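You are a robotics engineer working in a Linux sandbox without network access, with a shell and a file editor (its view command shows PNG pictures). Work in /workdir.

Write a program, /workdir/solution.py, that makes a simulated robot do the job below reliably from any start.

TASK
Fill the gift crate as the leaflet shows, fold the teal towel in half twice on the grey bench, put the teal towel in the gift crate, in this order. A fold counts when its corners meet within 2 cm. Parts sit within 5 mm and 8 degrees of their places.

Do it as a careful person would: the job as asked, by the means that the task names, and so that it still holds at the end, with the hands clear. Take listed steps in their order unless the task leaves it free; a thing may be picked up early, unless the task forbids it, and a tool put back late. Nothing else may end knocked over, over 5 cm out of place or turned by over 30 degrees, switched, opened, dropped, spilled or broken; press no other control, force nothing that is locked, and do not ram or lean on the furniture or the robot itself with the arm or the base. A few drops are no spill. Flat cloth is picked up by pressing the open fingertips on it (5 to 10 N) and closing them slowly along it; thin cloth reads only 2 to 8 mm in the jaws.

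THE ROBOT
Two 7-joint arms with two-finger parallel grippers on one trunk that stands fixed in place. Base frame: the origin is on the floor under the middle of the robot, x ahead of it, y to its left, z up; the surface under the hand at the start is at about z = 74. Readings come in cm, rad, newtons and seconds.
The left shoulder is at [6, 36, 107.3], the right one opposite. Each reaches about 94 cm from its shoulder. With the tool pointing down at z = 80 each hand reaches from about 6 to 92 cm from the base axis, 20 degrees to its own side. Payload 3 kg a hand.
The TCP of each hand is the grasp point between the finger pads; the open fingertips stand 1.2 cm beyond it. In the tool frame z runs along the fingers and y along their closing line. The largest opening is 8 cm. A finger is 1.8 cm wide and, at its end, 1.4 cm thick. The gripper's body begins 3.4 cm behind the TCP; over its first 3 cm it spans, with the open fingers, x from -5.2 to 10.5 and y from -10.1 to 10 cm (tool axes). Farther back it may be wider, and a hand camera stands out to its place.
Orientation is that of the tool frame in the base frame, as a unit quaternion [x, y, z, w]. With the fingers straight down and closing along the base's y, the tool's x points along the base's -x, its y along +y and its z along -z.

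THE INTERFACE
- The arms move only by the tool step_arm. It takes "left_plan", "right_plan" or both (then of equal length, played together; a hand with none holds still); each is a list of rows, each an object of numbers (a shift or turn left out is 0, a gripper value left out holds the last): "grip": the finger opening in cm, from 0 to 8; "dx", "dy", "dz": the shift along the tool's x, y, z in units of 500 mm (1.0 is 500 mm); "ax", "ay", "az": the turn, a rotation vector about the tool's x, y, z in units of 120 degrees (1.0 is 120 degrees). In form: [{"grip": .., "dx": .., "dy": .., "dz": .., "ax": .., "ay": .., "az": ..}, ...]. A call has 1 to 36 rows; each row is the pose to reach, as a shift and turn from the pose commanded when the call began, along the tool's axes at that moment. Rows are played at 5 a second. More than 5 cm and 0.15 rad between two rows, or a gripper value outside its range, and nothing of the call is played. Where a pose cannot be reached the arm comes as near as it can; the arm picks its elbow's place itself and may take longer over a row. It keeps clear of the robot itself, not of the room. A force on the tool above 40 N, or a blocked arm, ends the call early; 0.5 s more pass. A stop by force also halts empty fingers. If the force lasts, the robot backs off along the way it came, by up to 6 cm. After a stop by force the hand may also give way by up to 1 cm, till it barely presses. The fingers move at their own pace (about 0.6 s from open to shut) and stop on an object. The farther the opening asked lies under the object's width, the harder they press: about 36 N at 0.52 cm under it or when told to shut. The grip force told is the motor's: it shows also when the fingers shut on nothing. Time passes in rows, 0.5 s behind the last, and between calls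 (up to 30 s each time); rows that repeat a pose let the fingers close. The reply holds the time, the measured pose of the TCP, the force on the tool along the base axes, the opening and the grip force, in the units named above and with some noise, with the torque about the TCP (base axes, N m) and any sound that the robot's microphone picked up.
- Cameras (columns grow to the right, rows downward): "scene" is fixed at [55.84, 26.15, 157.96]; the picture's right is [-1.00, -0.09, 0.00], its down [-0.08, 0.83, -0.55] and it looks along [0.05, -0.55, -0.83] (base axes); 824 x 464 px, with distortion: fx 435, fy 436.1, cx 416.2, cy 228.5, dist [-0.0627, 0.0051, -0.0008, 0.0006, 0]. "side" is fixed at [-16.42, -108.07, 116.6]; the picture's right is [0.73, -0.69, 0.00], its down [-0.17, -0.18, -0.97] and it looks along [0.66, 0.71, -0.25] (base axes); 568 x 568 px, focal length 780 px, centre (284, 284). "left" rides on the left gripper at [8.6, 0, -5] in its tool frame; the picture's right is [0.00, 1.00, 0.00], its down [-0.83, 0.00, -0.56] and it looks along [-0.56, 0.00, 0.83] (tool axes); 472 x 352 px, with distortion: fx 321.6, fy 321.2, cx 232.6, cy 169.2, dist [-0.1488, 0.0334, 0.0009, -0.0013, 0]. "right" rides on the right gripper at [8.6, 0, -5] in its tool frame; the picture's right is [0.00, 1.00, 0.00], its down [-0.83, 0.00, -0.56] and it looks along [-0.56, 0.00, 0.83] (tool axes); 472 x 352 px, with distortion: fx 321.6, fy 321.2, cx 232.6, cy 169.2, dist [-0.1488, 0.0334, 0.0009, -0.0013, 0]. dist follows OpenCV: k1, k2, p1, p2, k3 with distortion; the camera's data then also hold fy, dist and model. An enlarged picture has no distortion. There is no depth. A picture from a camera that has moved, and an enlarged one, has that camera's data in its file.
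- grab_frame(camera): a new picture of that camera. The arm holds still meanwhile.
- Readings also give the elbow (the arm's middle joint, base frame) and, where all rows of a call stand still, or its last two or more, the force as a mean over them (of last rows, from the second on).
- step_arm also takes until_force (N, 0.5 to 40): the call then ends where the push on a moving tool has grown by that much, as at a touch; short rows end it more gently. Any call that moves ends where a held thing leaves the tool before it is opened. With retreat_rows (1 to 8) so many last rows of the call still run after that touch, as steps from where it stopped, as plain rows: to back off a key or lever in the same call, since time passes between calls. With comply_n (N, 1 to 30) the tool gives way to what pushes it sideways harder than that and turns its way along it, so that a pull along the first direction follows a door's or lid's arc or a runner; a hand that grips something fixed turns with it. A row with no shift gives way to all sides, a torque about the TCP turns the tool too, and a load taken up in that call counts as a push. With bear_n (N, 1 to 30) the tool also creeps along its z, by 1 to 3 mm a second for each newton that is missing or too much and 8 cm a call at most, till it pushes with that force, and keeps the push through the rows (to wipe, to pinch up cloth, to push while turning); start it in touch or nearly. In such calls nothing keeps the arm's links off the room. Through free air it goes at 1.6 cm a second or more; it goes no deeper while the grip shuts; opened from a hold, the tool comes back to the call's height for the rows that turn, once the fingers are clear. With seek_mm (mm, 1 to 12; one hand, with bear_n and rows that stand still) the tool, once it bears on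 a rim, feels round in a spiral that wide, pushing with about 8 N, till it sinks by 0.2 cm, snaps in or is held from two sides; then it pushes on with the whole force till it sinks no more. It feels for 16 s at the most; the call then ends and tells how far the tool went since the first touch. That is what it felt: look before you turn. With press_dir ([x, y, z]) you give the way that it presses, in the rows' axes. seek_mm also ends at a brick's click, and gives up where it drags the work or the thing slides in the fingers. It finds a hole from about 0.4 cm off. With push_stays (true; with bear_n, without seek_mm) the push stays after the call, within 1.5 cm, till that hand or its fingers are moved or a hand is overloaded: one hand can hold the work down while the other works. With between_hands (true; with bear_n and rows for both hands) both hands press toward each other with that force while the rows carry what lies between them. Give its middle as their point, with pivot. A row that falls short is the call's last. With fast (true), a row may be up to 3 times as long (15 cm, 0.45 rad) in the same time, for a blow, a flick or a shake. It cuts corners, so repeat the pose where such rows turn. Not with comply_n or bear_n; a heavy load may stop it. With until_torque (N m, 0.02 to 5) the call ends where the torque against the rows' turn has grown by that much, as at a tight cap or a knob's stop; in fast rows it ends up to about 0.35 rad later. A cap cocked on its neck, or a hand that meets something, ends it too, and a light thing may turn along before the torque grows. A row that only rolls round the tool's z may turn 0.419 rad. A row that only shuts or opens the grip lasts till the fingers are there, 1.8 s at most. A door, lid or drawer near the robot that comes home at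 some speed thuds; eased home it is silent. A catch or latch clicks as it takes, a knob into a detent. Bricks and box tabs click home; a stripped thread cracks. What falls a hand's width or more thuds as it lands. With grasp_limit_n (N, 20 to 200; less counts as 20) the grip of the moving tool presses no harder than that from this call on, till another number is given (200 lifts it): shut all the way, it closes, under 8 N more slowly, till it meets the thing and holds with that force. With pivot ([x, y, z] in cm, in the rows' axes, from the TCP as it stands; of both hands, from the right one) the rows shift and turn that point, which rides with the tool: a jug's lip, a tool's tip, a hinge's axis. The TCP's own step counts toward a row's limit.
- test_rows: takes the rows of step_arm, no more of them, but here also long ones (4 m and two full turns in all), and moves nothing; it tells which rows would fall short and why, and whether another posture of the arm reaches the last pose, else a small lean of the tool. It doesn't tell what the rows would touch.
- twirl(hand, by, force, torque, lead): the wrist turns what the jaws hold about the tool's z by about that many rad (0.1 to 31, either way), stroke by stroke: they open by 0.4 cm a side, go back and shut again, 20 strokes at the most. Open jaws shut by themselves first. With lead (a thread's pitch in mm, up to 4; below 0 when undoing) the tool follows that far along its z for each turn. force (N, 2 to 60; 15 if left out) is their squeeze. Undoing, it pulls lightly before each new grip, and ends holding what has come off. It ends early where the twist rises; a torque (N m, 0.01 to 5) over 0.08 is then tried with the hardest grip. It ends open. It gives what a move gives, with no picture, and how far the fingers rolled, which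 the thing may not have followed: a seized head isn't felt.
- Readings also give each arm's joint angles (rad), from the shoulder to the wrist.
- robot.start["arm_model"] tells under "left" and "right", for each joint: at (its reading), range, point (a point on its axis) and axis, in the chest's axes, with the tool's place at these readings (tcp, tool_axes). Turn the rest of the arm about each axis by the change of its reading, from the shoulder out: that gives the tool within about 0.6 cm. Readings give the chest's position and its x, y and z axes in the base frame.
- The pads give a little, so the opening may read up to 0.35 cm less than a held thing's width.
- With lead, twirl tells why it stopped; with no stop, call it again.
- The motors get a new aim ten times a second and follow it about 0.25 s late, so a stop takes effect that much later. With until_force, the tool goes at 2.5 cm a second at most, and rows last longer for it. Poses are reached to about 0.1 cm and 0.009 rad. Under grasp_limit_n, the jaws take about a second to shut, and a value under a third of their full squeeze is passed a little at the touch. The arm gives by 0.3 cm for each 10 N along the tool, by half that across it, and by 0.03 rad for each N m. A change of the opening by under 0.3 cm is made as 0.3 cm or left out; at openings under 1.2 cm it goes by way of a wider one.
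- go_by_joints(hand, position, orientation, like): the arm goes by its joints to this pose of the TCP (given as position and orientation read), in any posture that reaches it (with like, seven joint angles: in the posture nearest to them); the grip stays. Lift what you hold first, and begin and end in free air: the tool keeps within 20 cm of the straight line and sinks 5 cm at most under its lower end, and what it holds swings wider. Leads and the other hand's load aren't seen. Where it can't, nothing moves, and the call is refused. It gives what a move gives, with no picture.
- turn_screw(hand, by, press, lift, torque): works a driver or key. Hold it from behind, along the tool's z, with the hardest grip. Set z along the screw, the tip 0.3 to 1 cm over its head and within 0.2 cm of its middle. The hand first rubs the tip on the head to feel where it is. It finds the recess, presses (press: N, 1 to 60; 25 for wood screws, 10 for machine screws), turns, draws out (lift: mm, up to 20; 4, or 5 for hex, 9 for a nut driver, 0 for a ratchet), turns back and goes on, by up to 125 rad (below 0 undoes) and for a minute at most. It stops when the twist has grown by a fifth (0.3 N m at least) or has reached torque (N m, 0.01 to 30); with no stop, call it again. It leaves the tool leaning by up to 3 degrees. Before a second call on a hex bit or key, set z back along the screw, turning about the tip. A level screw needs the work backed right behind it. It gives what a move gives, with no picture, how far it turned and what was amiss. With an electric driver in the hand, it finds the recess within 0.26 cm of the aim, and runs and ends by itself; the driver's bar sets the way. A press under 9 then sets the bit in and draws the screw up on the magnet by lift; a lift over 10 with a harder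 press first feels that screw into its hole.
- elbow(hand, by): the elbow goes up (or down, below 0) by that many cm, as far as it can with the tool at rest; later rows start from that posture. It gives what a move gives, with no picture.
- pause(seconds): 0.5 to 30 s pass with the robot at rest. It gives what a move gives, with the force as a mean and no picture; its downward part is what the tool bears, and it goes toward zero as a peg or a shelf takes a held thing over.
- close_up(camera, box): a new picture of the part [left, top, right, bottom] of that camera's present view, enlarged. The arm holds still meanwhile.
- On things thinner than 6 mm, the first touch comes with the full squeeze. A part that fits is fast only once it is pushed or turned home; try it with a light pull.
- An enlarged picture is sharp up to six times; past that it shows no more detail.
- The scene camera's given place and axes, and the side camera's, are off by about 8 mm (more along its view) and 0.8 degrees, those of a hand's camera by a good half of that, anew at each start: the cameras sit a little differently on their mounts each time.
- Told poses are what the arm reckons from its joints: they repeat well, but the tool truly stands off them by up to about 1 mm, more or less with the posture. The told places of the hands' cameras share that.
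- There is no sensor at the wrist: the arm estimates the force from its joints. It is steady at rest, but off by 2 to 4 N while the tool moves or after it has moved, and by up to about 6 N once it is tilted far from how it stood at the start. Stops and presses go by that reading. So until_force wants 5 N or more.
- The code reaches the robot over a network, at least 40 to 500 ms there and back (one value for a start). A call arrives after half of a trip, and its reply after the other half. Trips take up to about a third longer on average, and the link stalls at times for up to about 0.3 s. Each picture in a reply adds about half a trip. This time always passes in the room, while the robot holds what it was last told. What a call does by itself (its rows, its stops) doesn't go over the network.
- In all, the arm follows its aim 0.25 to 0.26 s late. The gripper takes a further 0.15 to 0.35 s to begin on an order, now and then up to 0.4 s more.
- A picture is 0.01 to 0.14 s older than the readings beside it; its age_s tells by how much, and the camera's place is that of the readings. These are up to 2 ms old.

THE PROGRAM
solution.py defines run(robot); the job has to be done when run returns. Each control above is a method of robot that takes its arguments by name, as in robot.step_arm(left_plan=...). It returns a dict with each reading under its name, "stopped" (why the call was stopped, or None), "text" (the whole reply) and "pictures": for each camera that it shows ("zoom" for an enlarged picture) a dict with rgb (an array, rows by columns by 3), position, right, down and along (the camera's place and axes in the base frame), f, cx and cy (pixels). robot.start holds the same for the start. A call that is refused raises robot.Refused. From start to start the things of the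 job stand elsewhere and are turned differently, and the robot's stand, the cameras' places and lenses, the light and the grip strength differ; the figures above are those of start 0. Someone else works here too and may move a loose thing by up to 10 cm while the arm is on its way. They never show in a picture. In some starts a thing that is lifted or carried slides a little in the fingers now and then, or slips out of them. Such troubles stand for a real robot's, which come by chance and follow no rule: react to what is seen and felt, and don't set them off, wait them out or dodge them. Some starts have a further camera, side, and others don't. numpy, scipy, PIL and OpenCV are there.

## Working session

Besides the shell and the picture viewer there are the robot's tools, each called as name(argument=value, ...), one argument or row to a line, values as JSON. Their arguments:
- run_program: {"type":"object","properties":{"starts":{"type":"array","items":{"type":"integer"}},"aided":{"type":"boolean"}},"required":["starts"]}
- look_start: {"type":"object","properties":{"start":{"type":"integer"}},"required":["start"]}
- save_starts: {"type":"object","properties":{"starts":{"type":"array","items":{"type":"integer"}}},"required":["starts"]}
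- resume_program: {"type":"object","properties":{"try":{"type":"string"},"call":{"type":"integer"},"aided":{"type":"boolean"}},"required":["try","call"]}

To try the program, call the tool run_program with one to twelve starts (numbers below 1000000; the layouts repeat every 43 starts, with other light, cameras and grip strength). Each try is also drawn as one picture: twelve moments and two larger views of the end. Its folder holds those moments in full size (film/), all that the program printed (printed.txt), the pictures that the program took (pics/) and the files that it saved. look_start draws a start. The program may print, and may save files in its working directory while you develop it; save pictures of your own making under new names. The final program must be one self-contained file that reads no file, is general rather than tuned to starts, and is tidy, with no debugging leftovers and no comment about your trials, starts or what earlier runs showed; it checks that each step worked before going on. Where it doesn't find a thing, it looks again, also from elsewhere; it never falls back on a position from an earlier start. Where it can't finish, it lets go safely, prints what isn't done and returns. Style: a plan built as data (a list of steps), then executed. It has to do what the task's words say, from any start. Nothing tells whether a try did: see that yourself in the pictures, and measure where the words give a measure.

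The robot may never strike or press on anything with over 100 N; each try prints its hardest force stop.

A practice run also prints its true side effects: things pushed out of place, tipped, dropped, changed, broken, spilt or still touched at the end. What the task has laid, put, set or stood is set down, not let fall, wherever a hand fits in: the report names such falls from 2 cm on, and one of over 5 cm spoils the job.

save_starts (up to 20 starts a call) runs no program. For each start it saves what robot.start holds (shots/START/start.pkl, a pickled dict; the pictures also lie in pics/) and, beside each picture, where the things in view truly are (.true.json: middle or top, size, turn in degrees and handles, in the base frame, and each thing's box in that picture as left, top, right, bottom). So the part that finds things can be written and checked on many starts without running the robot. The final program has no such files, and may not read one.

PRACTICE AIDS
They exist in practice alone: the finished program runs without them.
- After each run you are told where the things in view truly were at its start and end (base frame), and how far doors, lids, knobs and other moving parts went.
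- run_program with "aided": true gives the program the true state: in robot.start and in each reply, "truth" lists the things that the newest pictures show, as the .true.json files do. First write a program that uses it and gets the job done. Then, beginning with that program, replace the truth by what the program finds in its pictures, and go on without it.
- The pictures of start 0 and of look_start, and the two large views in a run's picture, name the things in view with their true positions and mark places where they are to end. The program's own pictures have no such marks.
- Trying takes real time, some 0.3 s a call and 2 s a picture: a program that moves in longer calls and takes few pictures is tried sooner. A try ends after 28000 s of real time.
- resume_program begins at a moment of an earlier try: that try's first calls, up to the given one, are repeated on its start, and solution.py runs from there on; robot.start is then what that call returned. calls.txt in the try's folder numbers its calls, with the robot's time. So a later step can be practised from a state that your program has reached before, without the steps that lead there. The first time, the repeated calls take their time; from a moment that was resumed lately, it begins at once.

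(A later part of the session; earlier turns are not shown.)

```bash
cd /workdir && cat src/f_cloth.py src/g_nip.py
```

```text
# ---------------------------------------------------------------- seeing the towel

SIDE, LAYER = 29.7, 0.5                     # the towel's edge and thickness
OUTLINE_STEP = 0.25
# layers: the least and the most for the towel's two sides, and how much of that rectangle it fills
SHAPES = {1: ((28.9, 29.0), (31.0, 31.2), 0.938), 2: ((13.0, 29.0), (15.7, 32.3), 0.88), 4: ((13.0, 13.5), (16.2, 17.2), 0.85)}


def normal_of(along):
    """The direction to the right of this one: outward on an outline that runs anticlockwise."""
    return np.array([along[1], -along[0]])


def lifted(xy, height):
    return np.array([xy[0], xy[1], BENCH_Z + height])


def is_teal(view, rgb):
    red, blue = np.moveaxis((tint_of(rgb) - view.camera.grey)[..., :2], -1, 0)
    return (red < -0.28) & (blue > -0.12) & (blue < np.minimum(0.3, -0.6 * red))


def largest_contour(mask):
    contours = cv2.findContours(mask.astype(np.uint8), cv2.RETR_EXTERNAL, cv2.CHAIN_APPROX_NONE)[0]
    return max(contours, key=cv2.contourArea)[:, 0] if contours else np.zeros((0, 2))


def is_plain(view, points):
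    """Which points are in the picture and not behind the fingers."""
    rays = unit(points.reshape(-1, 3) - view.position)
    return view.holds(view.project(points)) & (view.cast([], rays)[2] < 0).reshape(points.shape[:-1])


class Outline:
    """The towel seen from above: evenly spaced points that run anticlockwise, and the rectangle round them."""

    def __init__(self, view, pixels, floor, layers):
        shadows = [view.on_level(pixels, BENCH_Z + floor + z) for z in (0.1, layers * LAYER)]
        self.whole = is_plain(view, shadows[0]).all()
        origin, cell = np.median(shadows[0][:, :2], axis=0) - 40, 0.08
        masks = [cv2.fillPoly(np.zeros((1000, 1000), np.uint8),
                              [np.round(np.clip((shadow[:, :2] - origin) / cell, 0, 999)).astype(np.int32)], 1)
                 for shadow in shadows]
        points = (largest_contour(masks[0] & masks[1]) * cell + origin).astype(np.float32)
        self.area = cv2.contourArea(points)
        points = cv2.approxPolyDP(points, 0.1, True)[:, 0]
        points = points[::1 if cv2.contourArea(points, True) > 0 else -1]
        ring = np.vstack([points, points[:1]]).astype(float)
        run = np.r_[0, np.cumsum(np.linalg.norm(np.diff(ring, axis=0), axis=1))]
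        self.points = np.column_stack([np.interp(np.arange(0, run[-1], OUTLINE_STEP), run, c) for c in ring.T])
        corners = cv2.boxPoints(cv2.minAreaRect(points))
        self.corners = corners[::1 if cv2.contourArea(corners, True) > 0 else -1].astype(float)
        self.middle = self.corners.mean(0)
        self.sides = np.sort(np.linalg.norm(self.corners[1:3] - self.corners[:2], axis=1))

    def moved(self, shift):
        twin = copy(self)
        twin.points, twin.corners, twin.middle = self.points + shift, self.corners + shift, self.middle + shift
        return twin

    def is_neat(self, layers):
        """Whether the towel is the rectangle that it makes in so many layers."""
        (short, long), (least, most, fill) = self.sides, SHAPES[layers]
        gap = max(np.linalg.norm(self.points - corner, axis=1).min() for corner in self.corners)
        return (least < self.sides).all() and (self.sides < most).all() and self.area > fill * short * long and gap < 2.2

    def tips(self):
        """The outline's pointed places, with their angles."""
        arm = round(3.5 / OUTLINE_STEP)
        before, after = self.points - np.roll(self.points, arm, 0), np.roll(self.points, -arm, 0) - self.points
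        turn = wrap(np.degrees(np.arctan2(*after.T[::-1]) - np.arctan2(*before.T[::-1])))
        peak = turn >= np.max([np.roll(turn, k) for k in range(-arm, arm + 1)], axis=0)
        return [(self.points[k], 180 - turn[k]) for k in np.flatnonzero(peak & (turn > 25))]

    def pin(self, point, out, flap):
        """Where a fingertip is set to take the edge that lies outward from the point."""
        way = self.points - point
        abreast = np.abs(way @ normal_of(out)) < 0.7
        return point + out * (max(way[abreast] @ out, default=0.0) - flap)


def outline_in(view, floor, layers):
    pixels = largest_contour(cv2.morphologyEx(is_teal(view, view.rgb).astype(np.uint8), cv2.MORPH_OPEN, np.ones((3, 3))))
    if len(pixels) < 60 or cv2.contourArea(pixels) < 900:
        return None
    return Outline(view, pixels, floor, layers)


def see_towel(world, layers=1, floor=0.0):
    """Looks for the towel where it was last, then elsewhere, until one picture shows all of it."""
    elsewhere = [apply(world.bench(), (x, y, 0))[:2] for x, y in ((0, 30), (0, 0), (8, 46), (0, -24))]
    for spot in [world.towel_spot] * (world.towel_spot is not None) + elsewhere:
        hand = min(HANDS, key=lambda hand: length(spot - SHOULDER[hand][:2]) - 8 * (hand == "left"))
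        world.park(other(hand))
        for distance in (34, 48, 54, 60)[layers < 4:]:
            target = lifted(spot - distance / 20 * heading(azimuth(hand, spot)), 0)
            world.arms.travel(hand, viewpoint(hand, target, distance, 0, -30), 8)
            view = world.look(hand)
            outline = outline_in(view, floor, layers)
            if outline is None:
                break
            spot = world.towel_spot = outline.middle
            if outline.whole:
                return outline, view
    raise Failed("the towel was not found")


def edge_shift(views, start, end, out, layers, floor):
    """How far outside the line from start to end the towel's edge is seen, or None."""
    steps, shifts = np.arange(-3.0, 3.0, 0.05), []
    for view, point in product(views, np.linspace(start, end, 9)):
        height = 0.1 if out @ (view.position[:2] - point) > 0 else layers * LAYER
        line = lifted(point, floor + height) + np.outer(steps, np.append(out, 0))
        votes = np.where(is_teal(view, view.colours_at(view.project(line)[None])[0]), 1, -1) * is_plain(view, line)
        k = np.cumsum(votes).argmax() + 1
        if votes[max(k - 12, 0):k].sum() >= 10 and votes[k:k + 12].sum() <= -10:
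            shifts.append(steps[k] - 0.025)
    return float(np.median(shifts)) if len(shifts) > 2 else None


def seen_corner(view, corners, k, layers, floor=0.0):
    """Where the view shows the rectangle's corner with this number, or None."""
    corner = corners[k % 4]
    ways = [unit(corners[(k + step) % 4] - corner) for step in (1, -1)]
    for _ in range(2):
        shifts = [edge_shift([view], corner + along, corner + 4.5 * along, -inward, layers, floor)
                  for along, inward in (ways, ways[::-1])]
        if None in shifts:
            return None
        corner = corner - shifts[0] * ways[1] - shifts[1] * ways[0]
    return corner


def find_front(world, views):
    """A frame on the bench's front edge, abreast of the crate, whose x points to the back."""
    lines = np.array([world.bench() @ standing((x, 0), 0, turn)
                      for x, turn in product(np.arange(-26, -17.5, 0.3), np.arange(-8, 8.1, 0.8))])
    points = apply_each(lines, np.array([(x, y, 0) for x in (-0.5, 0.5) for y in np.arange(-30, 56, 2.0)]))
    scores = 0.0
    for view in views:
        level = np.log(view.colours_at(view.project(points)) + 8).reshape(len(lines), 2, -1, 3)
        rays = unit(points.reshape(-1, 3) - view.position)
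        bare = view.holds(view.project(points)) & (view.cast(world.bodies(), rays)[2] < 0).reshape(len(lines), -1)
        step = np.abs(level[:, 0] - level[:, 1]).mean(-1) * bare.reshape(len(lines), 2, -1).all(1)
        scores = scores + np.clip(step, 0, 0.15).sum(1)
    clear = scores.max() > 2 * np.median(scores) + 1
    return lines[scores.argmax()] if clear else world.bench() @ pose((-18.5, 0, 0))


# ---------------------------------------------------------------- holding cloth

# By the number of layers: how much of the edge stands up between the fingers, how much lower the
# sweeping finger goes than the resting one, and the least that the fingers read with all layers between them.
FLAP = {1: 2.8, 2: 3.7, 4: 4.5}
DIP = {1: 0.2, 2: 0.64, 4: 1.3}
THINNEST_HOLD = {1: 0.12, 2: 0.5, 4: 0.75}
SWEEP = 6.0                                 # the opening before a pinch
FINGER = 1.4
PRESS = 9.0
HOVER = 8.0

# How the hand may lean: its least, best and most roll about the held edge, the most pitch, and the cost of leaning.
Leeway = namedtuple("Leeway", "rolls pitch price")
TAKE, SET, LAND = Leeway((0, 0, 6), 30, 1.0), Leeway((-24, 0, 6), 30, 0.6), Leeway((-24, 24, 24), 30, 0.35)
SWING, AIR = Leeway((-36, 0, 36), 36, 0.15), Leeway((-54, 0, 54), 48, 0.1)
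# A place of the resting fingertip; out is the bearing to the other finger, sense -1 swaps the two.
Stop = namedtuple("Stop", "tip out leeway sense", defaults=[1])
# A way to do a step: each hand's stops, what else belongs to it, and the nips once they are planned.
Option = namedtuple("Option", "cost stops details strokes", defaults=[None, None])
LEANS = np.array(list(product(range(-54, 55, 6), range(-48, 49, 6))))


class Nip(namedtuple("Nip", "tip yaw side roll pitch")):
    """A hand whose one fingertip rests while the other, at side along the tool's y, moves."""

    def pose(self, opening=0.0, roll=0.0, lift=0.0):
        axes = tool_axes(self.yaw, self.pitch, -self.side * (self.roll + roll))
        lift += 0.9 * abs(np.sin(np.radians(self.pitch))) - FINGER * min(0.0, np.sin(np.radians(self.roll + roll)))
        return pose(self.tip + UP * lift - axes @ (0, -self.side * opening / 2, TIP), axes)

    def moved(self, shift):
        return self._replace(tip=self.tip + np.r_[shift, 0.0][:3])

    def scoop(self, layers, ease=0.0):
        """The moving finger sweeps along the bench, under the edge, to the resting one."""
        path = []
        for opening in np.linspace(SWEEP, 0, 13):
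            roll = min(np.degrees((DIP[layers] - ease) / (opening + FINGER)), 4 + 3.5 * layers)
            path.append((self.pose(max(opening, 0.3 * layers), roll), opening))
        return path

    def withdrawn(self, opening):
        """The pose with the moving finger so far off and no lower than when it was shut."""
        return self.pose(opening, max(self.roll, 0) * (min((0.5 + FINGER) / (opening + FINGER), 1) - 1))


@lru_cache(None)
def lean_frames(side, opening=0.0):
    return np.array([Nip(np.zeros(3), 0, side, roll, pitch).withdrawn(opening) for roll, pitch in LEANS])


def leanings(hand, stop, camera_side):
    """The easiest nips that the arm can make at the stop: their costs, the nips and the tool poses."""
    side = camera_side * stop.sense
    yaw, (roll, pitch), leeway = stop.out - 90 * side, LEANS.T, stop.leeway
    tools = standing(stop.tip, stop.tip[2], yaw) @ lean_frames(side)
    spare, (least, best, most) = spare_reach(hand, tools), leeway.rolls
    if leeway in (TAKE, SET, LAND):
        opened = standing(stop.tip, stop.tip[2], yaw) @ lean_frames(side, SWEEP)
        spare = np.min([spare, spare_reach(hand, opened), spare_reach(hand, pose(UP * HOVER) @ opened)], axis=0)
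    costs = leeway.price * (((roll - best) / 14) ** 2 + (pitch / 20) ** 2) + np.maximum(2.5 - spare, 0) / 2
    costs += 0.3 * ((twist(hand, tools) - WRIST_MIDDLE[hand]) / WRIST_RANGE) ** 4
    usable = (spare > 0.7) & (roll >= least) & (roll <= most) & (np.abs(pitch) <= leeway.pitch)
    order = sorted(np.flatnonzero(usable), key=costs.__getitem__)[:40]
    return costs[order], [Nip(stop.tip, yaw, side, *LEANS[k]) for k in order], tools[order]


def easiest_nips(relief, stops, camera_sides, layers):
    """The cost and a nip for each hand at its stop, such that the hands keep clear of things and of each other."""
    @lru_cache(None)
    def crowding(number, k):
        nip, taking = nips[number][k], list(stops.values())[number].leeway is TAKE
        ends = nip.scoop(layers)[::12] if taking else [(nip.withdrawn(gap), gap) for gap in (0.0, FLAP[layers])]
        ends = [(shifted(frame, UP * 0.6 * taking), gap) for frame, gap in ends]
        return max(sum(relief.crowding(frame[None], gap)[0] for frame, gap in ends) - 0.8, 0) / 2

    costs, nips, tools = zip(*(leanings(hand, stop, side) for (hand, stop), side in zip(stops.items(), camera_sides)))
    costs = sum(np.ix_(*costs))
    if len(stops) == 2 and costs.size:
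        gaps = arm_gaps(dict(zip(stops, tools)))
        costs = costs + np.where(gaps > 2, np.maximum(7 - gaps, 0) * 0.7, np.inf)
    for index in np.argsort(costs, axis=None)[:40 * len(stops) ** 2]:
        chosen = np.unravel_index(index, costs.shape)
        cost = costs[chosen] + (sum(crowding(*pair) for pair in enumerate(chosen)) if relief else 0)
        if np.isfinite(cost):
            return cost, {hand: options[k] for hand, options, k in zip(stops, nips, chosen)}
    return np.inf, None


def plan_strokes(relief, stops, layers=1, camera_sides=None):
    """The cost and each hand's nips for its stops, with the cameras on the better sides."""
    best = np.inf, None
    for sides in [camera_sides] if camera_sides else product((1, -1), repeat=len(stops)):
        cost, strokes = 0.0, {hand: [] for hand in stops}
        for k in range(len(next(iter(stops.values())))):
            price, nips = easiest_nips(relief, at_stop(stops, k), sides, layers)
            cost += price
            if cost >= best[0] or any(k and abs(twist(hand, nip.pose()) - twist(hand, strokes[hand][-1].pose())) > 170
                                      for hand, nip in nips.items()):
                break
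            for hand, nip in nips.items():
                strokes[hand].append(nip)
        else:
            best = cost, strokes
    return best


def at_stop(strokes, k):
    return {hand: nips[k] for hand, nips in strokes.items()}


def approach(nips):
    """The poses by which the open hands come above the nips; two hands do their turning well apart."""
    goals = {}
    for hand, nip in nips.items():
        above, back = nip.pose(SWEEP, lift=HOVER), (SHOULDER[hand] - nip.tip) * (1, 1, 0)
        aside = unit(back) * np.clip(length(back) - 66, 0, 10) + (0, 7 * SIGN[hand] * (len(nips) - 1), 0)
        goals[hand] = [at_height(shifted(above, aside), SAFE_Z + 3), above]
    return goals


def can_follow(world, strokes):
    goals = approach(at_stop(strokes, 0))
    for hand, nips in strokes.items():
        goals[hand] += [nips[0].pose(SWEEP), *(nip.pose() for nip in nips), nips[-1].withdrawn(SWEEP)]
    count = max(map(len, goals.values()))
    return world.arms.can_reach({hand: goals.get(hand, [world.parking(hand)] * count) for hand in HANDS})


def choose(world, relief, options, layers=1, tested=True):
    """The cheapest of the options that the arms can follow, with its strokes and its whole cost, or None."""
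    def crossing(hand, stops):
        room = min(SIGN[hand] * (stop.tip - world.parking(other(hand))[:3, 3])[1] for stop in stops)
        return max(16 - room, 0) / 4

    options = [option._replace(cost=option.cost + crossing(*next(iter(option.stops.items()))))
               if len(option.stops) == 1 else option for option in options]
    waiting, planned, tests = sorted(options, key=lambda option: option.cost), [], 0
    while (waiting or planned) and tests < 6:
        planned.sort(key=lambda option: option.cost)
        if waiting and not (planned and planned[0].cost <= waiting[0].cost):
            option = waiting.pop(0)
            cost, strokes = plan_strokes(relief, option.stops, layers)
            planned += [option._replace(cost=option.cost + cost, strokes=strokes)] * bool(strokes)
            continue
        option, tests = planned.pop(0), tests + 1
        if not tested or can_follow(world, option.strokes):
            return option
    return None


def hover(world, nips):
    """Brings the open hands above the nips; returns whether they got there."""
    for hand in HANDS:
        if hand not in nips:
            world.park(hand)
    return not world.arms.play(world.arms.paths(approach(nips), SWEEP))


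def pinch(arms, nips, layers, clearance=0.3):
    """Presses the fingertips on the cloth and closes them; where one catches on the bench, once more with less dip."""
    for ease in (0.0, 0.15):
        paths = {hand: nip.scoop(layers, ease) for hand, nip in nips.items()}
        starts = {hand: path[0][0] for hand, path in paths.items()}
        for lift, options in ((clearance + 2, {}), (clearance, dict(shift=0.7))):
            above = {hand: [shifted(start, UP * lift)] for hand, start in starts.items()}
            if arms.play(arms.paths(above, SWEEP, **options), until_force=12):
                break
        arms.play({hand: [path[0]] * round(4 + 3 * clearance) for hand, path in paths.items()}, starts, bear_n=PRESS)
        if not arms.play({hand: path + path[-1:] * 3 for hand, path in paths.items()}, starts, bear_n=PRESS):
            return holding(arms, nips) and min(arms.width(hand) for hand in nips) > THINNEST_HOLD[layers]
    return False


def holding(arms, hands):
    return all(0.12 < arms.width(hand) < 3 for hand in hands)


def carry(arms, strokes, shift=2.5):
    """Takes the held cloth through the nips; returns whether it came along."""
    for nips in zip(*strokes.values()):
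        for hand in strokes:
            arms.raise_elbow(hand)
        if arms.play(arms.paths({hand: [nip.pose()] for hand, nip in zip(strokes, nips)}, shift=shift)):
            return False
    return holding(arms, strokes)


def release(arms, nips, opening=SWEEP):
    """Moves one finger of each hand away so that the edge sinks flat, and lifts the hands."""
    gaps = (*np.linspace(1.2, opening, 8), opening)
    paths = {hand: [(nip.withdrawn(gap), gap) for gap in gaps] for hand, nip in nips.items()}
    lead = arms.paths({hand: [path[0][0]] for hand, path in paths.items()}, 1.2)
    arms.play({hand: lead[hand][:-1] + path for hand, path in paths.items()})
    arms.play(arms.paths({hand: [shifted(path[-1][0], UP * HOVER)] for hand, path in paths.items()}, shift=1.6))


def put_down(world, hands):
    """Lowers whatever the hands still hold over the free bench, and lets go."""
    arms = world.arms
    for hand in hands:
        arms.raise_elbow(hand)
        if not holding(arms, [hand]):
            arms.grip(hand, SWEEP)
            world.park(hand)
    held = [hand for hand in hands if holding(arms, [hand])]
    if not held:
        return
    way = world.site[:2, 3] - np.mean([arms.pose(hand)[:2, 3] for hand in held], axis=0)
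    way = np.append(way, 0) * (min(arms.pose(hand)[2, 3] for hand in held) > BENCH_Z + 6)
    arms.play(arms.paths({hand: [shifted(arms.pose(hand), way)] for hand in held}))
    arms.play(arms.paths({hand: [at_height(arms.pose(hand), min(arms.pose(hand)[2, 3], BENCH_Z + 5))] for hand in held}),
              until_force=12)
    arms.play({hand: [(arms.pose(hand), SWEEP)] for hand in held})
    arms.play(arms.paths({hand: [at_height(arms.pose(hand), SAFE_Z)] for hand in held}))
    world.towel_spot = world.site[:2, 3]
```

```bash
cd /workdir && cat src/h_towel.py src/i_fold.py src/z_run.py
```

```text
# ---------------------------------------------------------------- spreading the towel

DEEP_FLAP = 4.5                             # what is taken of an edge that does not lie flat
INSET = 2.2                                 # the hands take an edge this far from its ends
# Laying out: how far the fingertips have gone along, their height, and how much of the run-up is left.
LAY_PATH = ((0.0, 33.0, 1.0), (0.0, 26.5, 1.0), (4.5, 21.0, 0.4), (13.5, 12.0, 0.15), (21.5, 4.5, 0.0), (26.2, 1.2, 0.0))
RUN_UPS = (6.0, 1.0)
# A two-handed lift lays the towel along the site (way 1) or against it; sense -1 turns the held edge backward.
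Lay = namedtuple("Lay", "way sense run_up")


class Spoiled(Exception):
    """The towel does not lie as the step needs it."""


def lay_stops(site, lay, span=None):
    """Stops that lay the hanging towel on the site, for two hands so far apart or for one."""
    out = yaw_of(site) + 180 * (lay.way < 0)

    def stops(y):
        return [Stop(apply(site, (lay.way * (run - share * lay.run_up - 14.6), y, z)), out, LAND if z < 5 else AIR,
                     lay.sense * lay.way) for run, z, share in LAY_PATH]

    return {hand: stops(sign * span / 2) for hand, sign in SIGN.items()} if span else stops(0.0)


def prepare_bench(world):
    """Makes both cameras ready and chooses where the towel is to lie."""
    helper = other(world.packer)
    world.park(world.packer)
    world.calibrate(helper)
    views = [see_towel(world)[1], *world.look_around("left", apply(world.bench(), (-16, 30, 0)), 40, (-40, 40))]
    world.front = find_front(world, views)
    square = np.array([(x, y, 0) for x, y in product((-15, 15), repeat=2)])
    sites = []
    for turn, depth, aside in product((0, -30, 30, -60, 60, -90, 90), (3, 5, 8, 12, 17), (16, 19, 22, 25, 28)):
        corners = square @ about("z", turn).T
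        site = world.front @ standing((depth - corners[:, 0].min(), aside - corners[:, 1].min()), 0, turn)
        cost = abs(turn) / 30 + max(8 - depth, 0) / 4 + depth / 40 + abs(aside - 25) / 4
        if cost < min((cost for cost, _ in sites), default=np.inf):
            ways = [lay_stops(site, Lay(way, 1, 1.0), SIDE - 2 * INSET) for way in (-1, 1)]
            taking = {hand: [stops[-1]._replace(leeway=TAKE)] for hand, stops in ways[0].items()}
            costs = [min(plan_strokes(None, stops)[0], 12) for stops in (taking, *ways)]
            sites.append((cost + costs[0] + min(costs[1:]) + 0.3 * max(costs[1:]), site))
    world.site = min(sites, key=lambda option: option[0])[1]


def pairs_of(outline, last_hold):
    """Pairs of the outline's tips: how well worth lifting, whether they seem to span an edge, and the two."""
    pairs = []
    for (a, angle_a), (b, angle_b) in permutations(outline.tips(), 2):
        span, out = length(b - a), normal_of(unit(b - a))
        bulge, depth = ((outline.points - a) @ out).max(), ((a - outline.points) @ out).max()
        if span < 18.5 or bulge > depth + 4 or (span > SIDE + 6 and outline.area > 600):
            continue
        square = sum(np.clip(1.3 - abs(angle - 90) / 30, 0, 1) for angle in (angle_a, angle_b))
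        edge = square * np.clip(1.5 - bulge / 2, 0, 1) * np.clip(1.3 - abs(span - SIDE) / 5, 0, 1)
        again = last_hold is not None and max(np.linalg.norm(last_hold - tip, axis=1).min() for tip in (a, b)) < 8
        worth = 4 * edge * (0.4 if again else 1) + min(span, SIDE) / 2.5 + (360 - angle_a - angle_b) / 60 - 3 * again
        pairs.append((worth, edge > 0.9, a, b))
    return sorted(pairs, key=lambda pair: -pair[0])


def lift_options(world, outline, last_hold, deep):
    """The ways to lift the towel by two places and lay it on the site."""
    for worth, is_edge, a, b in pairs_of(outline, last_hold)[:8]:
        along, flap = unit(b - a), FLAP[1] if is_edge and not deep else DEEP_FLAP
        pins = [outline.pin(point, normal_of(along), flap) for point in (a + INSET * along, b - INSET * along)]
        out, middle = bearing(normal_of(along)), np.mean(pins, axis=0)
        for lay in map(Lay._make, product((1, -1), (1, -1), RUN_UPS)):
            turn = wrap(yaw_of(world.site) + 180 * (lay.sense < 0) - out)
            if abs(turn) > 125:
                continue
            stops = lay_stops(world.site, lay, length(pins[1] - pins[0]))
            for hand, pin in zip(HANDS, pins[::-lay.sense]):
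                raised = 0.6 * middle + 0.4 * outline.middle + about("z", turn / 3)[:2, :2] @ (pin - middle)
                stops[hand][:0] = [Stop(lifted(pin, 0.6), out, TAKE), Stop(lifted(pin, 5), out, AIR),
                                   Stop(lifted(raised, 27), out + turn / 3, AIR)]
            slack = (RUN_UPS[0] - lay.run_up) * (0.4 if is_edge else 0.05)
            yield Option(abs(turn) / 90 + (0.5 if is_edge else 2.5) * (lay.way > 0) + slack - worth, stops, lay)


def stretch(arms, nips):
    """Moves the hands apart until the towel is taut; returns their distance, or None if one lets go."""
    along, start = unit(nips["left"].tip - nips["right"].tip), length(nips["left"].tip - nips["right"].tip)

    def pull_at(span):
        arms.play({hand: [(nip.moved(along * SIGN[hand] * (span - start) / 2).pose(), None)] * 3
                   for hand, nip in nips.items()})
        return (arms.force("right") - arms.force("left")) @ along / 2

    span = start - 2.4 * (start > 23)
    pull_at(span)
    span += 1.2
    slack, pull = pull_at(span), 0.0
    while pull < 2.5 and span < 35 and holding(arms, HANDS):
        span += 1.2
        pull = pull_at(span) - slack
    return span - pull / 3.5 if holding(arms, HANDS) else None


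def lift_and_lay(world, relief, lift):
    """Returns where the fingertips let go, or None."""
    arms, first, span = world.arms, at_stop(lift.strokes, 0), None
    if not hover(world, first):
        return None
    if pinch(arms, first, 1, 1.2) and carry(arms, {hand: nips[1:4] for hand, nips in lift.strokes.items()}, 3.0):
        span = stretch(arms, at_stop(lift.strokes, 3))
    if span:
        _, laying = plan_strokes(relief, lay_stops(world.site, lift.details, span), 1, [nip.side for nip in first.values()])
        laying = laying or {hand: nips[3:] for hand, nips in lift.strokes.items()}
        if carry(arms, laying, 2.0):
            release(arms, at_stop(laying, -1))
            world.towel_spot = world.site[:2, 3]
            return np.array([nips[-1].tip[:2] for nips in laying.values()])
    put_down(world, HANDS)
    return None


def take_alone(world, relief, choices, onward):
    """One hand pinches the towel by the first choice of (pin, out) that it can, and goes on by the easiest way."""
    for pinches in choices:
        options = []
        for hand, (pin, out) in product(HANDS, pinches):
            top = 1.0 if relief.gaps(lifted(pin + heading(out) * SWEEP / 2, 0), 2) > -0.1 else CRATE_TOP
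            options += [Option(0.0, {hand: [Stop(lifted(pin, top), out, TAKE), *stops]}) for stops in onward(pin, out)]
        chosen = choose(world, relief, options)
        if chosen and hover(world, at_stop(chosen.strokes, 0)):
            onward = {hand: nips[1:] for hand, nips in chosen.strokes.items()}
            if pinch(world.arms, at_stop(chosen.strokes, 0), 1, 2.0) and carry(world.arms, onward):
                release(world.arms, at_stop(chosen.strokes, -1))
                world.towel_spot = world.site[:2, 3]
            else:
                put_down(world, chosen.strokes)
            return
    raise Failed("the towel cannot be taken where it lies")


def pinches_at(point):
    return [(point - heading(out) * SWEEP / 2, out) for out in range(0, 360, 45)]


def inner_points(outline):
    """The place deepest inside the outline, then places just inside its tips."""
    ring = outline.points.astype(np.float32)
    grid = [outline.middle + step for step in product(range(-9, 10), repeat=2)]
    deepest = max(grid, key=lambda point: cv2.pointPolygonTest(ring, tuple(point), True))
    return [deepest] + [tip + 3 * unit(deepest - tip) for tip, _ in sorted(outline.tips(), key=lambda tip: tip[1])]


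def slide(world, relief, outline, shift):
    """Pulls the towel along the bench as it lies."""
    by_edge = [[(outline.pin(outline.points.mean(0), out, DEEP_FLAP), bearing(out))]
               for out in (heading(bearing(shift) + turn) for turn in (0, -20, 20))]
    take_alone(world, relief, by_edge + [pinches_at(point) for point in inner_points(outline)],
               lambda pin, out: [[Stop(lifted(place, 2.5), out, SET) for place in (pin, pin + shift)]])


def hang_and_lay(world, relief, outline, attempt):
    """Lifts the towel with one hand until it falls open, and lays it down along the site."""
    def onward(pin, out):
        sense = 1 if abs(wrap(out - yaw_of(world.site))) <= 90 else -1
        return [[Stop(lifted(pin, 38), out, AIR), *lay_stops(world.site, Lay(way, sense, RUN_UPS[1]))] for way in (1, -1)]

    points = inner_points(outline)
    take_alone(world, relief, map(pinches_at, np.roll(points, -attempt, axis=0)), onward)


def better_places(world, outline):
    """Shifts that take the towel to the middle of the site, to the bench's front, and near the crate as well."""
    x, y, _ = apply(invert(world.front), [lifted(point, 0) for point in outline.points]).min(0)
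    shifts = [world.site[:2, 3] - outline.middle, *(world.front[:2, :2] @ (-1 - x, aside) for aside in (0, 16 - y))]
    return [shift for shift in shifts if length(shift) > 3]


def spread_towel(world):
    """Lifts the towel by two places and lays it out, again and again, until it lies flat."""
    last_hold, widest, in_vain = None, 0.0, 0
    for attempt in range(24):
        (outline, _), relief = see_towel(world), Relief(world, None, 12)
        if outline.is_neat(1):
            if on_free_bench(world, outline.corners, 0.5):
                return
            last_hold = slide(world, relief, outline, world.site[:2, 3] + world.front[:2, 0] - outline.middle)
            continue
        widest, in_vain = max(widest, outline.area), 0 if outline.area > widest + 40 else in_vain + 1
        options = list(lift_options(world, outline, last_hold, last_hold is None))
        for shift in better_places(world, outline) if on_free_bench(world, [outline.middle]) else ():
            options += [option._replace(cost=option.cost + 3, details=shift)
                        for option in lift_options(world, outline.moved(shift), None, True)]
        lift = choose(world, relief, options)
        if lift is None or in_vain > 5:
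            last_hold, widest = hang_and_lay(world, relief, outline, attempt), 0.0
        elif isinstance(lift.details, Lay):
            last_hold = lift_and_lay(world, relief, lift)
        else:
            last_hold = slide(world, relief, outline, lift.details)
    raise Failed("the towel does not come flat")
# ---------------------------------------------------------------- folding the towel and putting it away

# Folding: the share of the way across, and the height of the fingertips.
FOLD_PATH = ((0.0, 2.8), (0.15, 6.8), (0.5, 12.0), (0.8, 8.0))
BEYOND = {1: 0.5, 2: 1.1}                  # layers: how much farther than the mirror image the fingers go
TURN = 0.0
SKEW = 0.8                                  # the second fold pushes its inner layer out, so the first sets it back
# Drawing the folded towel over the crate's wall: how far the fingertips are short of their last place, and their height.
STOW_PATH = ((18.0, 14.0), (11.5, 11.5), (6.5, 8.0), (2.5, 4.8), (0.0, 2.2))
# A hand takes the edge at one corner and lands by another; aside is its place from there along the edge.
Hold = namedtuple("Hold", "corner landing aside")


def see_sheet(world, layers, floor=0.0):
    """The corners of the towel, anticlockwise, if it lies as a neat rectangle of so many layers."""
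    outline, view = see_towel(world, layers, floor)
    if not outline.is_neat(layers):
        raise Spoiled(f"the towel does not lie neatly in {layers} layers")
    seen = [seen_corner(view, outline.corners, k, layers, floor) for k in range(4)]
    return np.array([rough if corner is None else corner for rough, corner in zip(outline.corners, seen)])


def outward(corners, k):
    """The outward direction of the side that begins at this corner."""
    return normal_of(unit(corners[(k + 1) % 4] - corners[k % 4]))


def on_free_bench(world, points, margin=2.5):
    x, y, _ = apply(invert(world.front), [lifted(point, 0) for point in points]).T
    return x.min() > margin and y.min() > 13.5 and y.max() < 62


def fold_stops(corners, k, hold, layers, drag):
    """The stops that take this side to the opposite one, after pulling the towel some way along."""
    out, far = outward(corners, k), outward(corners, k + 2)
    pin = corners[hold.corner] - FLAP[layers] * out - hold.aside * normal_of(out)
    landing = corners[hold.landing] + (BEYOND[layers] - FLAP[layers]) * far + hold.aside * normal_of(far) + drag * out
    start = pin + drag * out
    stops = [Stop(lifted(pin, 0.4 * layers), bearing(out), TAKE), Stop(lifted(pin, 2.0), bearing(out), SET)]
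    stops += [Stop(lifted(start + (landing - start) * share, z), bearing(out), SWING) for share, z in FOLD_PATH]
    return stops + [Stop(lifted(landing + back * out, 0.8 + 0.8 * layers + z), bearing(far), LAND, -1)
                    for back, z in ((1.2, 2.2), (0.0, 0.0))]


def fold_holds(world, corners, layers, open_side):
    """The sides that can be folded over, with the hands' holds."""
    for k in range(4):
        ends = [(k, (k - 1) % 4), ((k + 1) % 4, (k + 2) % 4)]
        along = -normal_of(outward(corners, k))
        if layers == 1:
            holds = [Hold(*ends[0], INSET), Hold(*ends[1], -INSET)]
            for way in (1, -1):
                if way * along @ world.site[:2, 1] < 0.6:
                    yield k, dict(zip(HANDS, holds[::way]))
        elif abs(along @ open_side) > 0.7 and (world.skew is None or outward(corners, k) @ world.skew < 0):
            way = 1 if along @ open_side < 0 else -1
            inset = length(corners[ends[0][0]] - corners[ends[1][0]]) / 2 - 1.0
            for hand in HANDS:
                yield k, {hand: Hold(*ends[way < 0], way * inset)}


def fold_options(world, relief, corners, layers, open_side):
    """The ways to fold the towel, each with its corners afterwards and the direction of its open side."""
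    stowing = {}
    for (k, holds), drag in product(fold_holds(world, corners, layers, open_side), (0, 4, 8, 12)):
        out = outward(corners, k)
        folded = corners + drag * out
        for near, far in ((k, k - 1), ((k + 1) % 4, (k + 2) % 4)):
            folded[near] = (folded[near] + folded[far]) / 2
        if not on_free_bench(world, folded):
            continue
        if layers == 2 and (k, drag) not in stowing:
            later = choose(world, relief, stow_options(world, folded, -out), 4, False)
            stowing[k, drag] = later.cost if later else 20
        cost = drag / 3 + (1 + out @ world.site[:2, 0] if layers == 1 else stowing[k, drag])
        stops = {hand: fold_stops(corners, k, hold, layers, drag) for hand, hold in holds.items()}
        yield Option(cost, stops, (folded, outward(corners, k + 2)))


def sight_edge(world, stops, edge, layers):
    """How the hands must shift for the towel's edge to be so far beyond their stops, or None if it is not near."""
    views, shifts = [world.look(hand) for hand in stops], {}
    for hand, stop in stops.items():
        out = heading(stop.out)
        spot = stop.tip[:2] + edge * out
        shift = edge_shift(views, spot - 2 * normal_of(out), spot + 2 * normal_of(out), out, layers, 0.0)
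        if shift is None:
            return None
        shifts[hand] = shift * out
    return shifts


def take_edge(world, option, layers):
    """Pinches all layers at the option's first stops; returns its strokes, shifted to where the edge was, or None."""
    arms = world.arms
    shifts = hover(world, at_stop(option.strokes, 0)) and sight_edge(world, at_stop(option.stops, 0), FLAP[layers], layers)
    if not shifts:
        return None
    strokes = {hand: [nip.moved(shifts[hand]) for nip in nips] for hand, nips in option.strokes.items()}
    nips = at_stop(strokes, 0)
    if pinch(arms, nips, layers):
        return strokes
    release(arms, nips)
    return None


def skews_for(world, relief, fold):
    """How each hand sets the top layer askew in the first fold, to suit the easiest second fold."""
    (folded, far), world.skew = fold.details, None
    across = normal_of(far)
    longer = folded + 1.5 * np.outer(np.sign((folded - folded.mean(0)) @ across), across)
    second = choose(world, relief, fold_options(world, relief, longer, 2, far), 2, False)
    world.skew = SKEW * (second.details[1] if second else across)
    return {hand: world.skew - TURN * SKEW * far * np.sign((stops[-1].tip[:2] - folded.mean(0)) @ world.skew)
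            for hand, stops in fold.stops.items()}


def fold_towel(world, layers):
    """Folds the towel, which lies in so many layers, in half."""
    arms = world.arms
    for _ in range(4):
        corners, relief = see_sheet(world, layers), Relief(world, None, 12)
        fold = choose(world, relief, fold_options(world, relief, corners, layers, world.open_side), layers)
        if fold is None:
            raise Spoiled("the towel cannot be folded where it lies")
        skews = skews_for(world, relief, fold) if layers == 1 else dict.fromkeys(HANDS, np.zeros(2))
        strokes = take_edge(world, fold, layers)
        if strokes is None:
            continue
        swing = {hand: nips[1:4] + [nip.moved(share * skews[hand]) for nip, (share, _) in zip(nips[4:], FOLD_PATH[2:])]
                 for hand, nips in strokes.items()}
        if carry(arms, swing, 2.0):
            shifts = sight_edge(world, at_stop(fold.stops, -1), FLAP[layers] - BEYOND[layers], layers)
            landing = {hand: [nip.moved(skews[hand] + (shifts[hand] if shifts else 0)) for nip in nips[-2:]]
                       for hand, nips in (fold.strokes if shifts else strokes).items()}
            if carry(arms, landing, 1.5):
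                release(arms, at_stop(landing, -1))
                world.towel_spot, world.open_side = fold.details[0].mean(0), fold.details[1]
                return
        put_down(world, strokes)
    raise Spoiled("the towel's edge cannot be taken")


def stow_options(world, corners, open_side):
    """The ways to take the folded towel by its spine and draw it into its bay, or else to the crate's side."""
    k = min(range(4), key=lambda k: outward(corners, k) @ open_side)
    out = outward(corners, k)
    pin = (corners[k] + corners[(k + 1) % 4]) / 2 - FLAP[4] * out
    way = yaw_of(world.crate.pose) + (90 if world.crate.pose[:2, 0] @ world.front[:2, 0] < 0 else -90)
    bay = apply(world.crate.pose, (*BAY.mean(0), 0))[:2] - 0.4 * heading(way)
    beside, short = apply(world.front, (11, 32, 0))[:2], wrap(way - bearing(out))
    for hand, turn, (middle, floor, cost) in product(HANDS, (short, short - 360 * np.sign(short)),
                                                     ((bay, CRATE_FLOOR, 0), (beside, 0.0, 8))):
        if length(middle - corners.mean(0)) < 6 or abs(turn) > 225:
            continue
        last = middle + (pin - corners.mean(0)) @ out * heading(way)
        stops = [Stop(lifted(pin, 1.5), bearing(out), TAKE), Stop(lifted(pin, 4.5), bearing(out), SWING),
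                 Stop(lifted(pin - 2 * out, 14), bearing(out), SWING),
                 Stop(lifted(pin - 2 * out, 14), bearing(out) + turn / 2, SWING)]
        stops += [Stop(lifted(last - back * heading(way) * (1 if floor else 0.6), floor + z), way, SWING if back else SET)
                  for back, z in STOW_PATH]
        yield Option(cost + abs(turn) / 120, {hand: stops}, (middle, floor))


def stow_towel(world):
    """Carries the folded towel into the crate."""
    arms = world.arms
    world.park(other(world.packer))
    world.relocate_crate(world.packer)
    for _ in range(5):
        corners = see_sheet(world, 4)
        stowing = choose(world, Relief(world, None, 12), stow_options(world, corners, world.open_side), 4)
        if stowing is None:
            raise Spoiled("the folded towel cannot be taken where it lies")
        strokes = take_edge(world, stowing, 4)
        if strokes is None:
            continue
        (hand, raising), (_, lowering) = *strokes.items(), *stowing.strokes.items()
        if not (carry(arms, {hand: raising[1:4] + lowering[4:5]}, 2.0) and carry(arms, {hand: lowering[5:]}, 1.3)):
            put_down(world, [hand])
            raise Spoiled("the towel slipped on the way")
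        release(arms, {hand: lowering[-1]}, FLAP[4])
        (world.towel_spot, floor), world.open_side = stowing.details, -heading(stowing.stops[hand][-1].out)
        if floor:
            return
    raise Spoiled("the folded towel cannot be taken")


def check_towel(world):
    corners = see_sheet(world, 4, CRATE_FLOOR)
    inside = apply(invert(world.crate.pose), [lifted(corner, 0) for corner in corners])[:, :2]
    if (inside < BAY[0] - 0.5).any() or (inside > BAY[1] + 0.5).any():
        raise Spoiled("the towel does not lie inside the crate")


# ---------------------------------------------------------------- the plan

Step = namedtuple("Step", "goal action arguments", defaults=[()])
SPREAD = Step("spread the towel", spread_towel)
PLAN = [
    Step("find the things", World.survey),
    *(Step(f"put the {name} in its place", pack, (name,)) for name in PARTS),
    Step("check the filled crate", check_packing),
    Step("choose a place for folding", prepare_bench),
    SPREAD,
    Step("fold the towel in half", fold_towel, (1,)),
    Step("fold it in half again", fold_towel, (2,)),
    Step("put the towel in the crate", stow_towel),
    Step("check the towel in the crate", check_towel),
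]
FRESH_STARTS = 4


def run(robot):
    world, number, restarts = World(Arms(robot)), 0, 0
    while number < len(PLAN):
        try:
            PLAN[number].action(world, *PLAN[number].arguments)
            number += 1
        except (Spoiled, Failed, robot.Refused) as trouble:
            if not isinstance(trouble, Spoiled) or restarts == FRESH_STARTS:
                print(f"Stopped: {trouble}. Not done: " + "; ".join(step.goal for step in PLAN[number:]))
                break
            number, restarts = PLAN.index(SPREAD), restarts + 1
    for hand in HANDS:
        world.park(hand)
```

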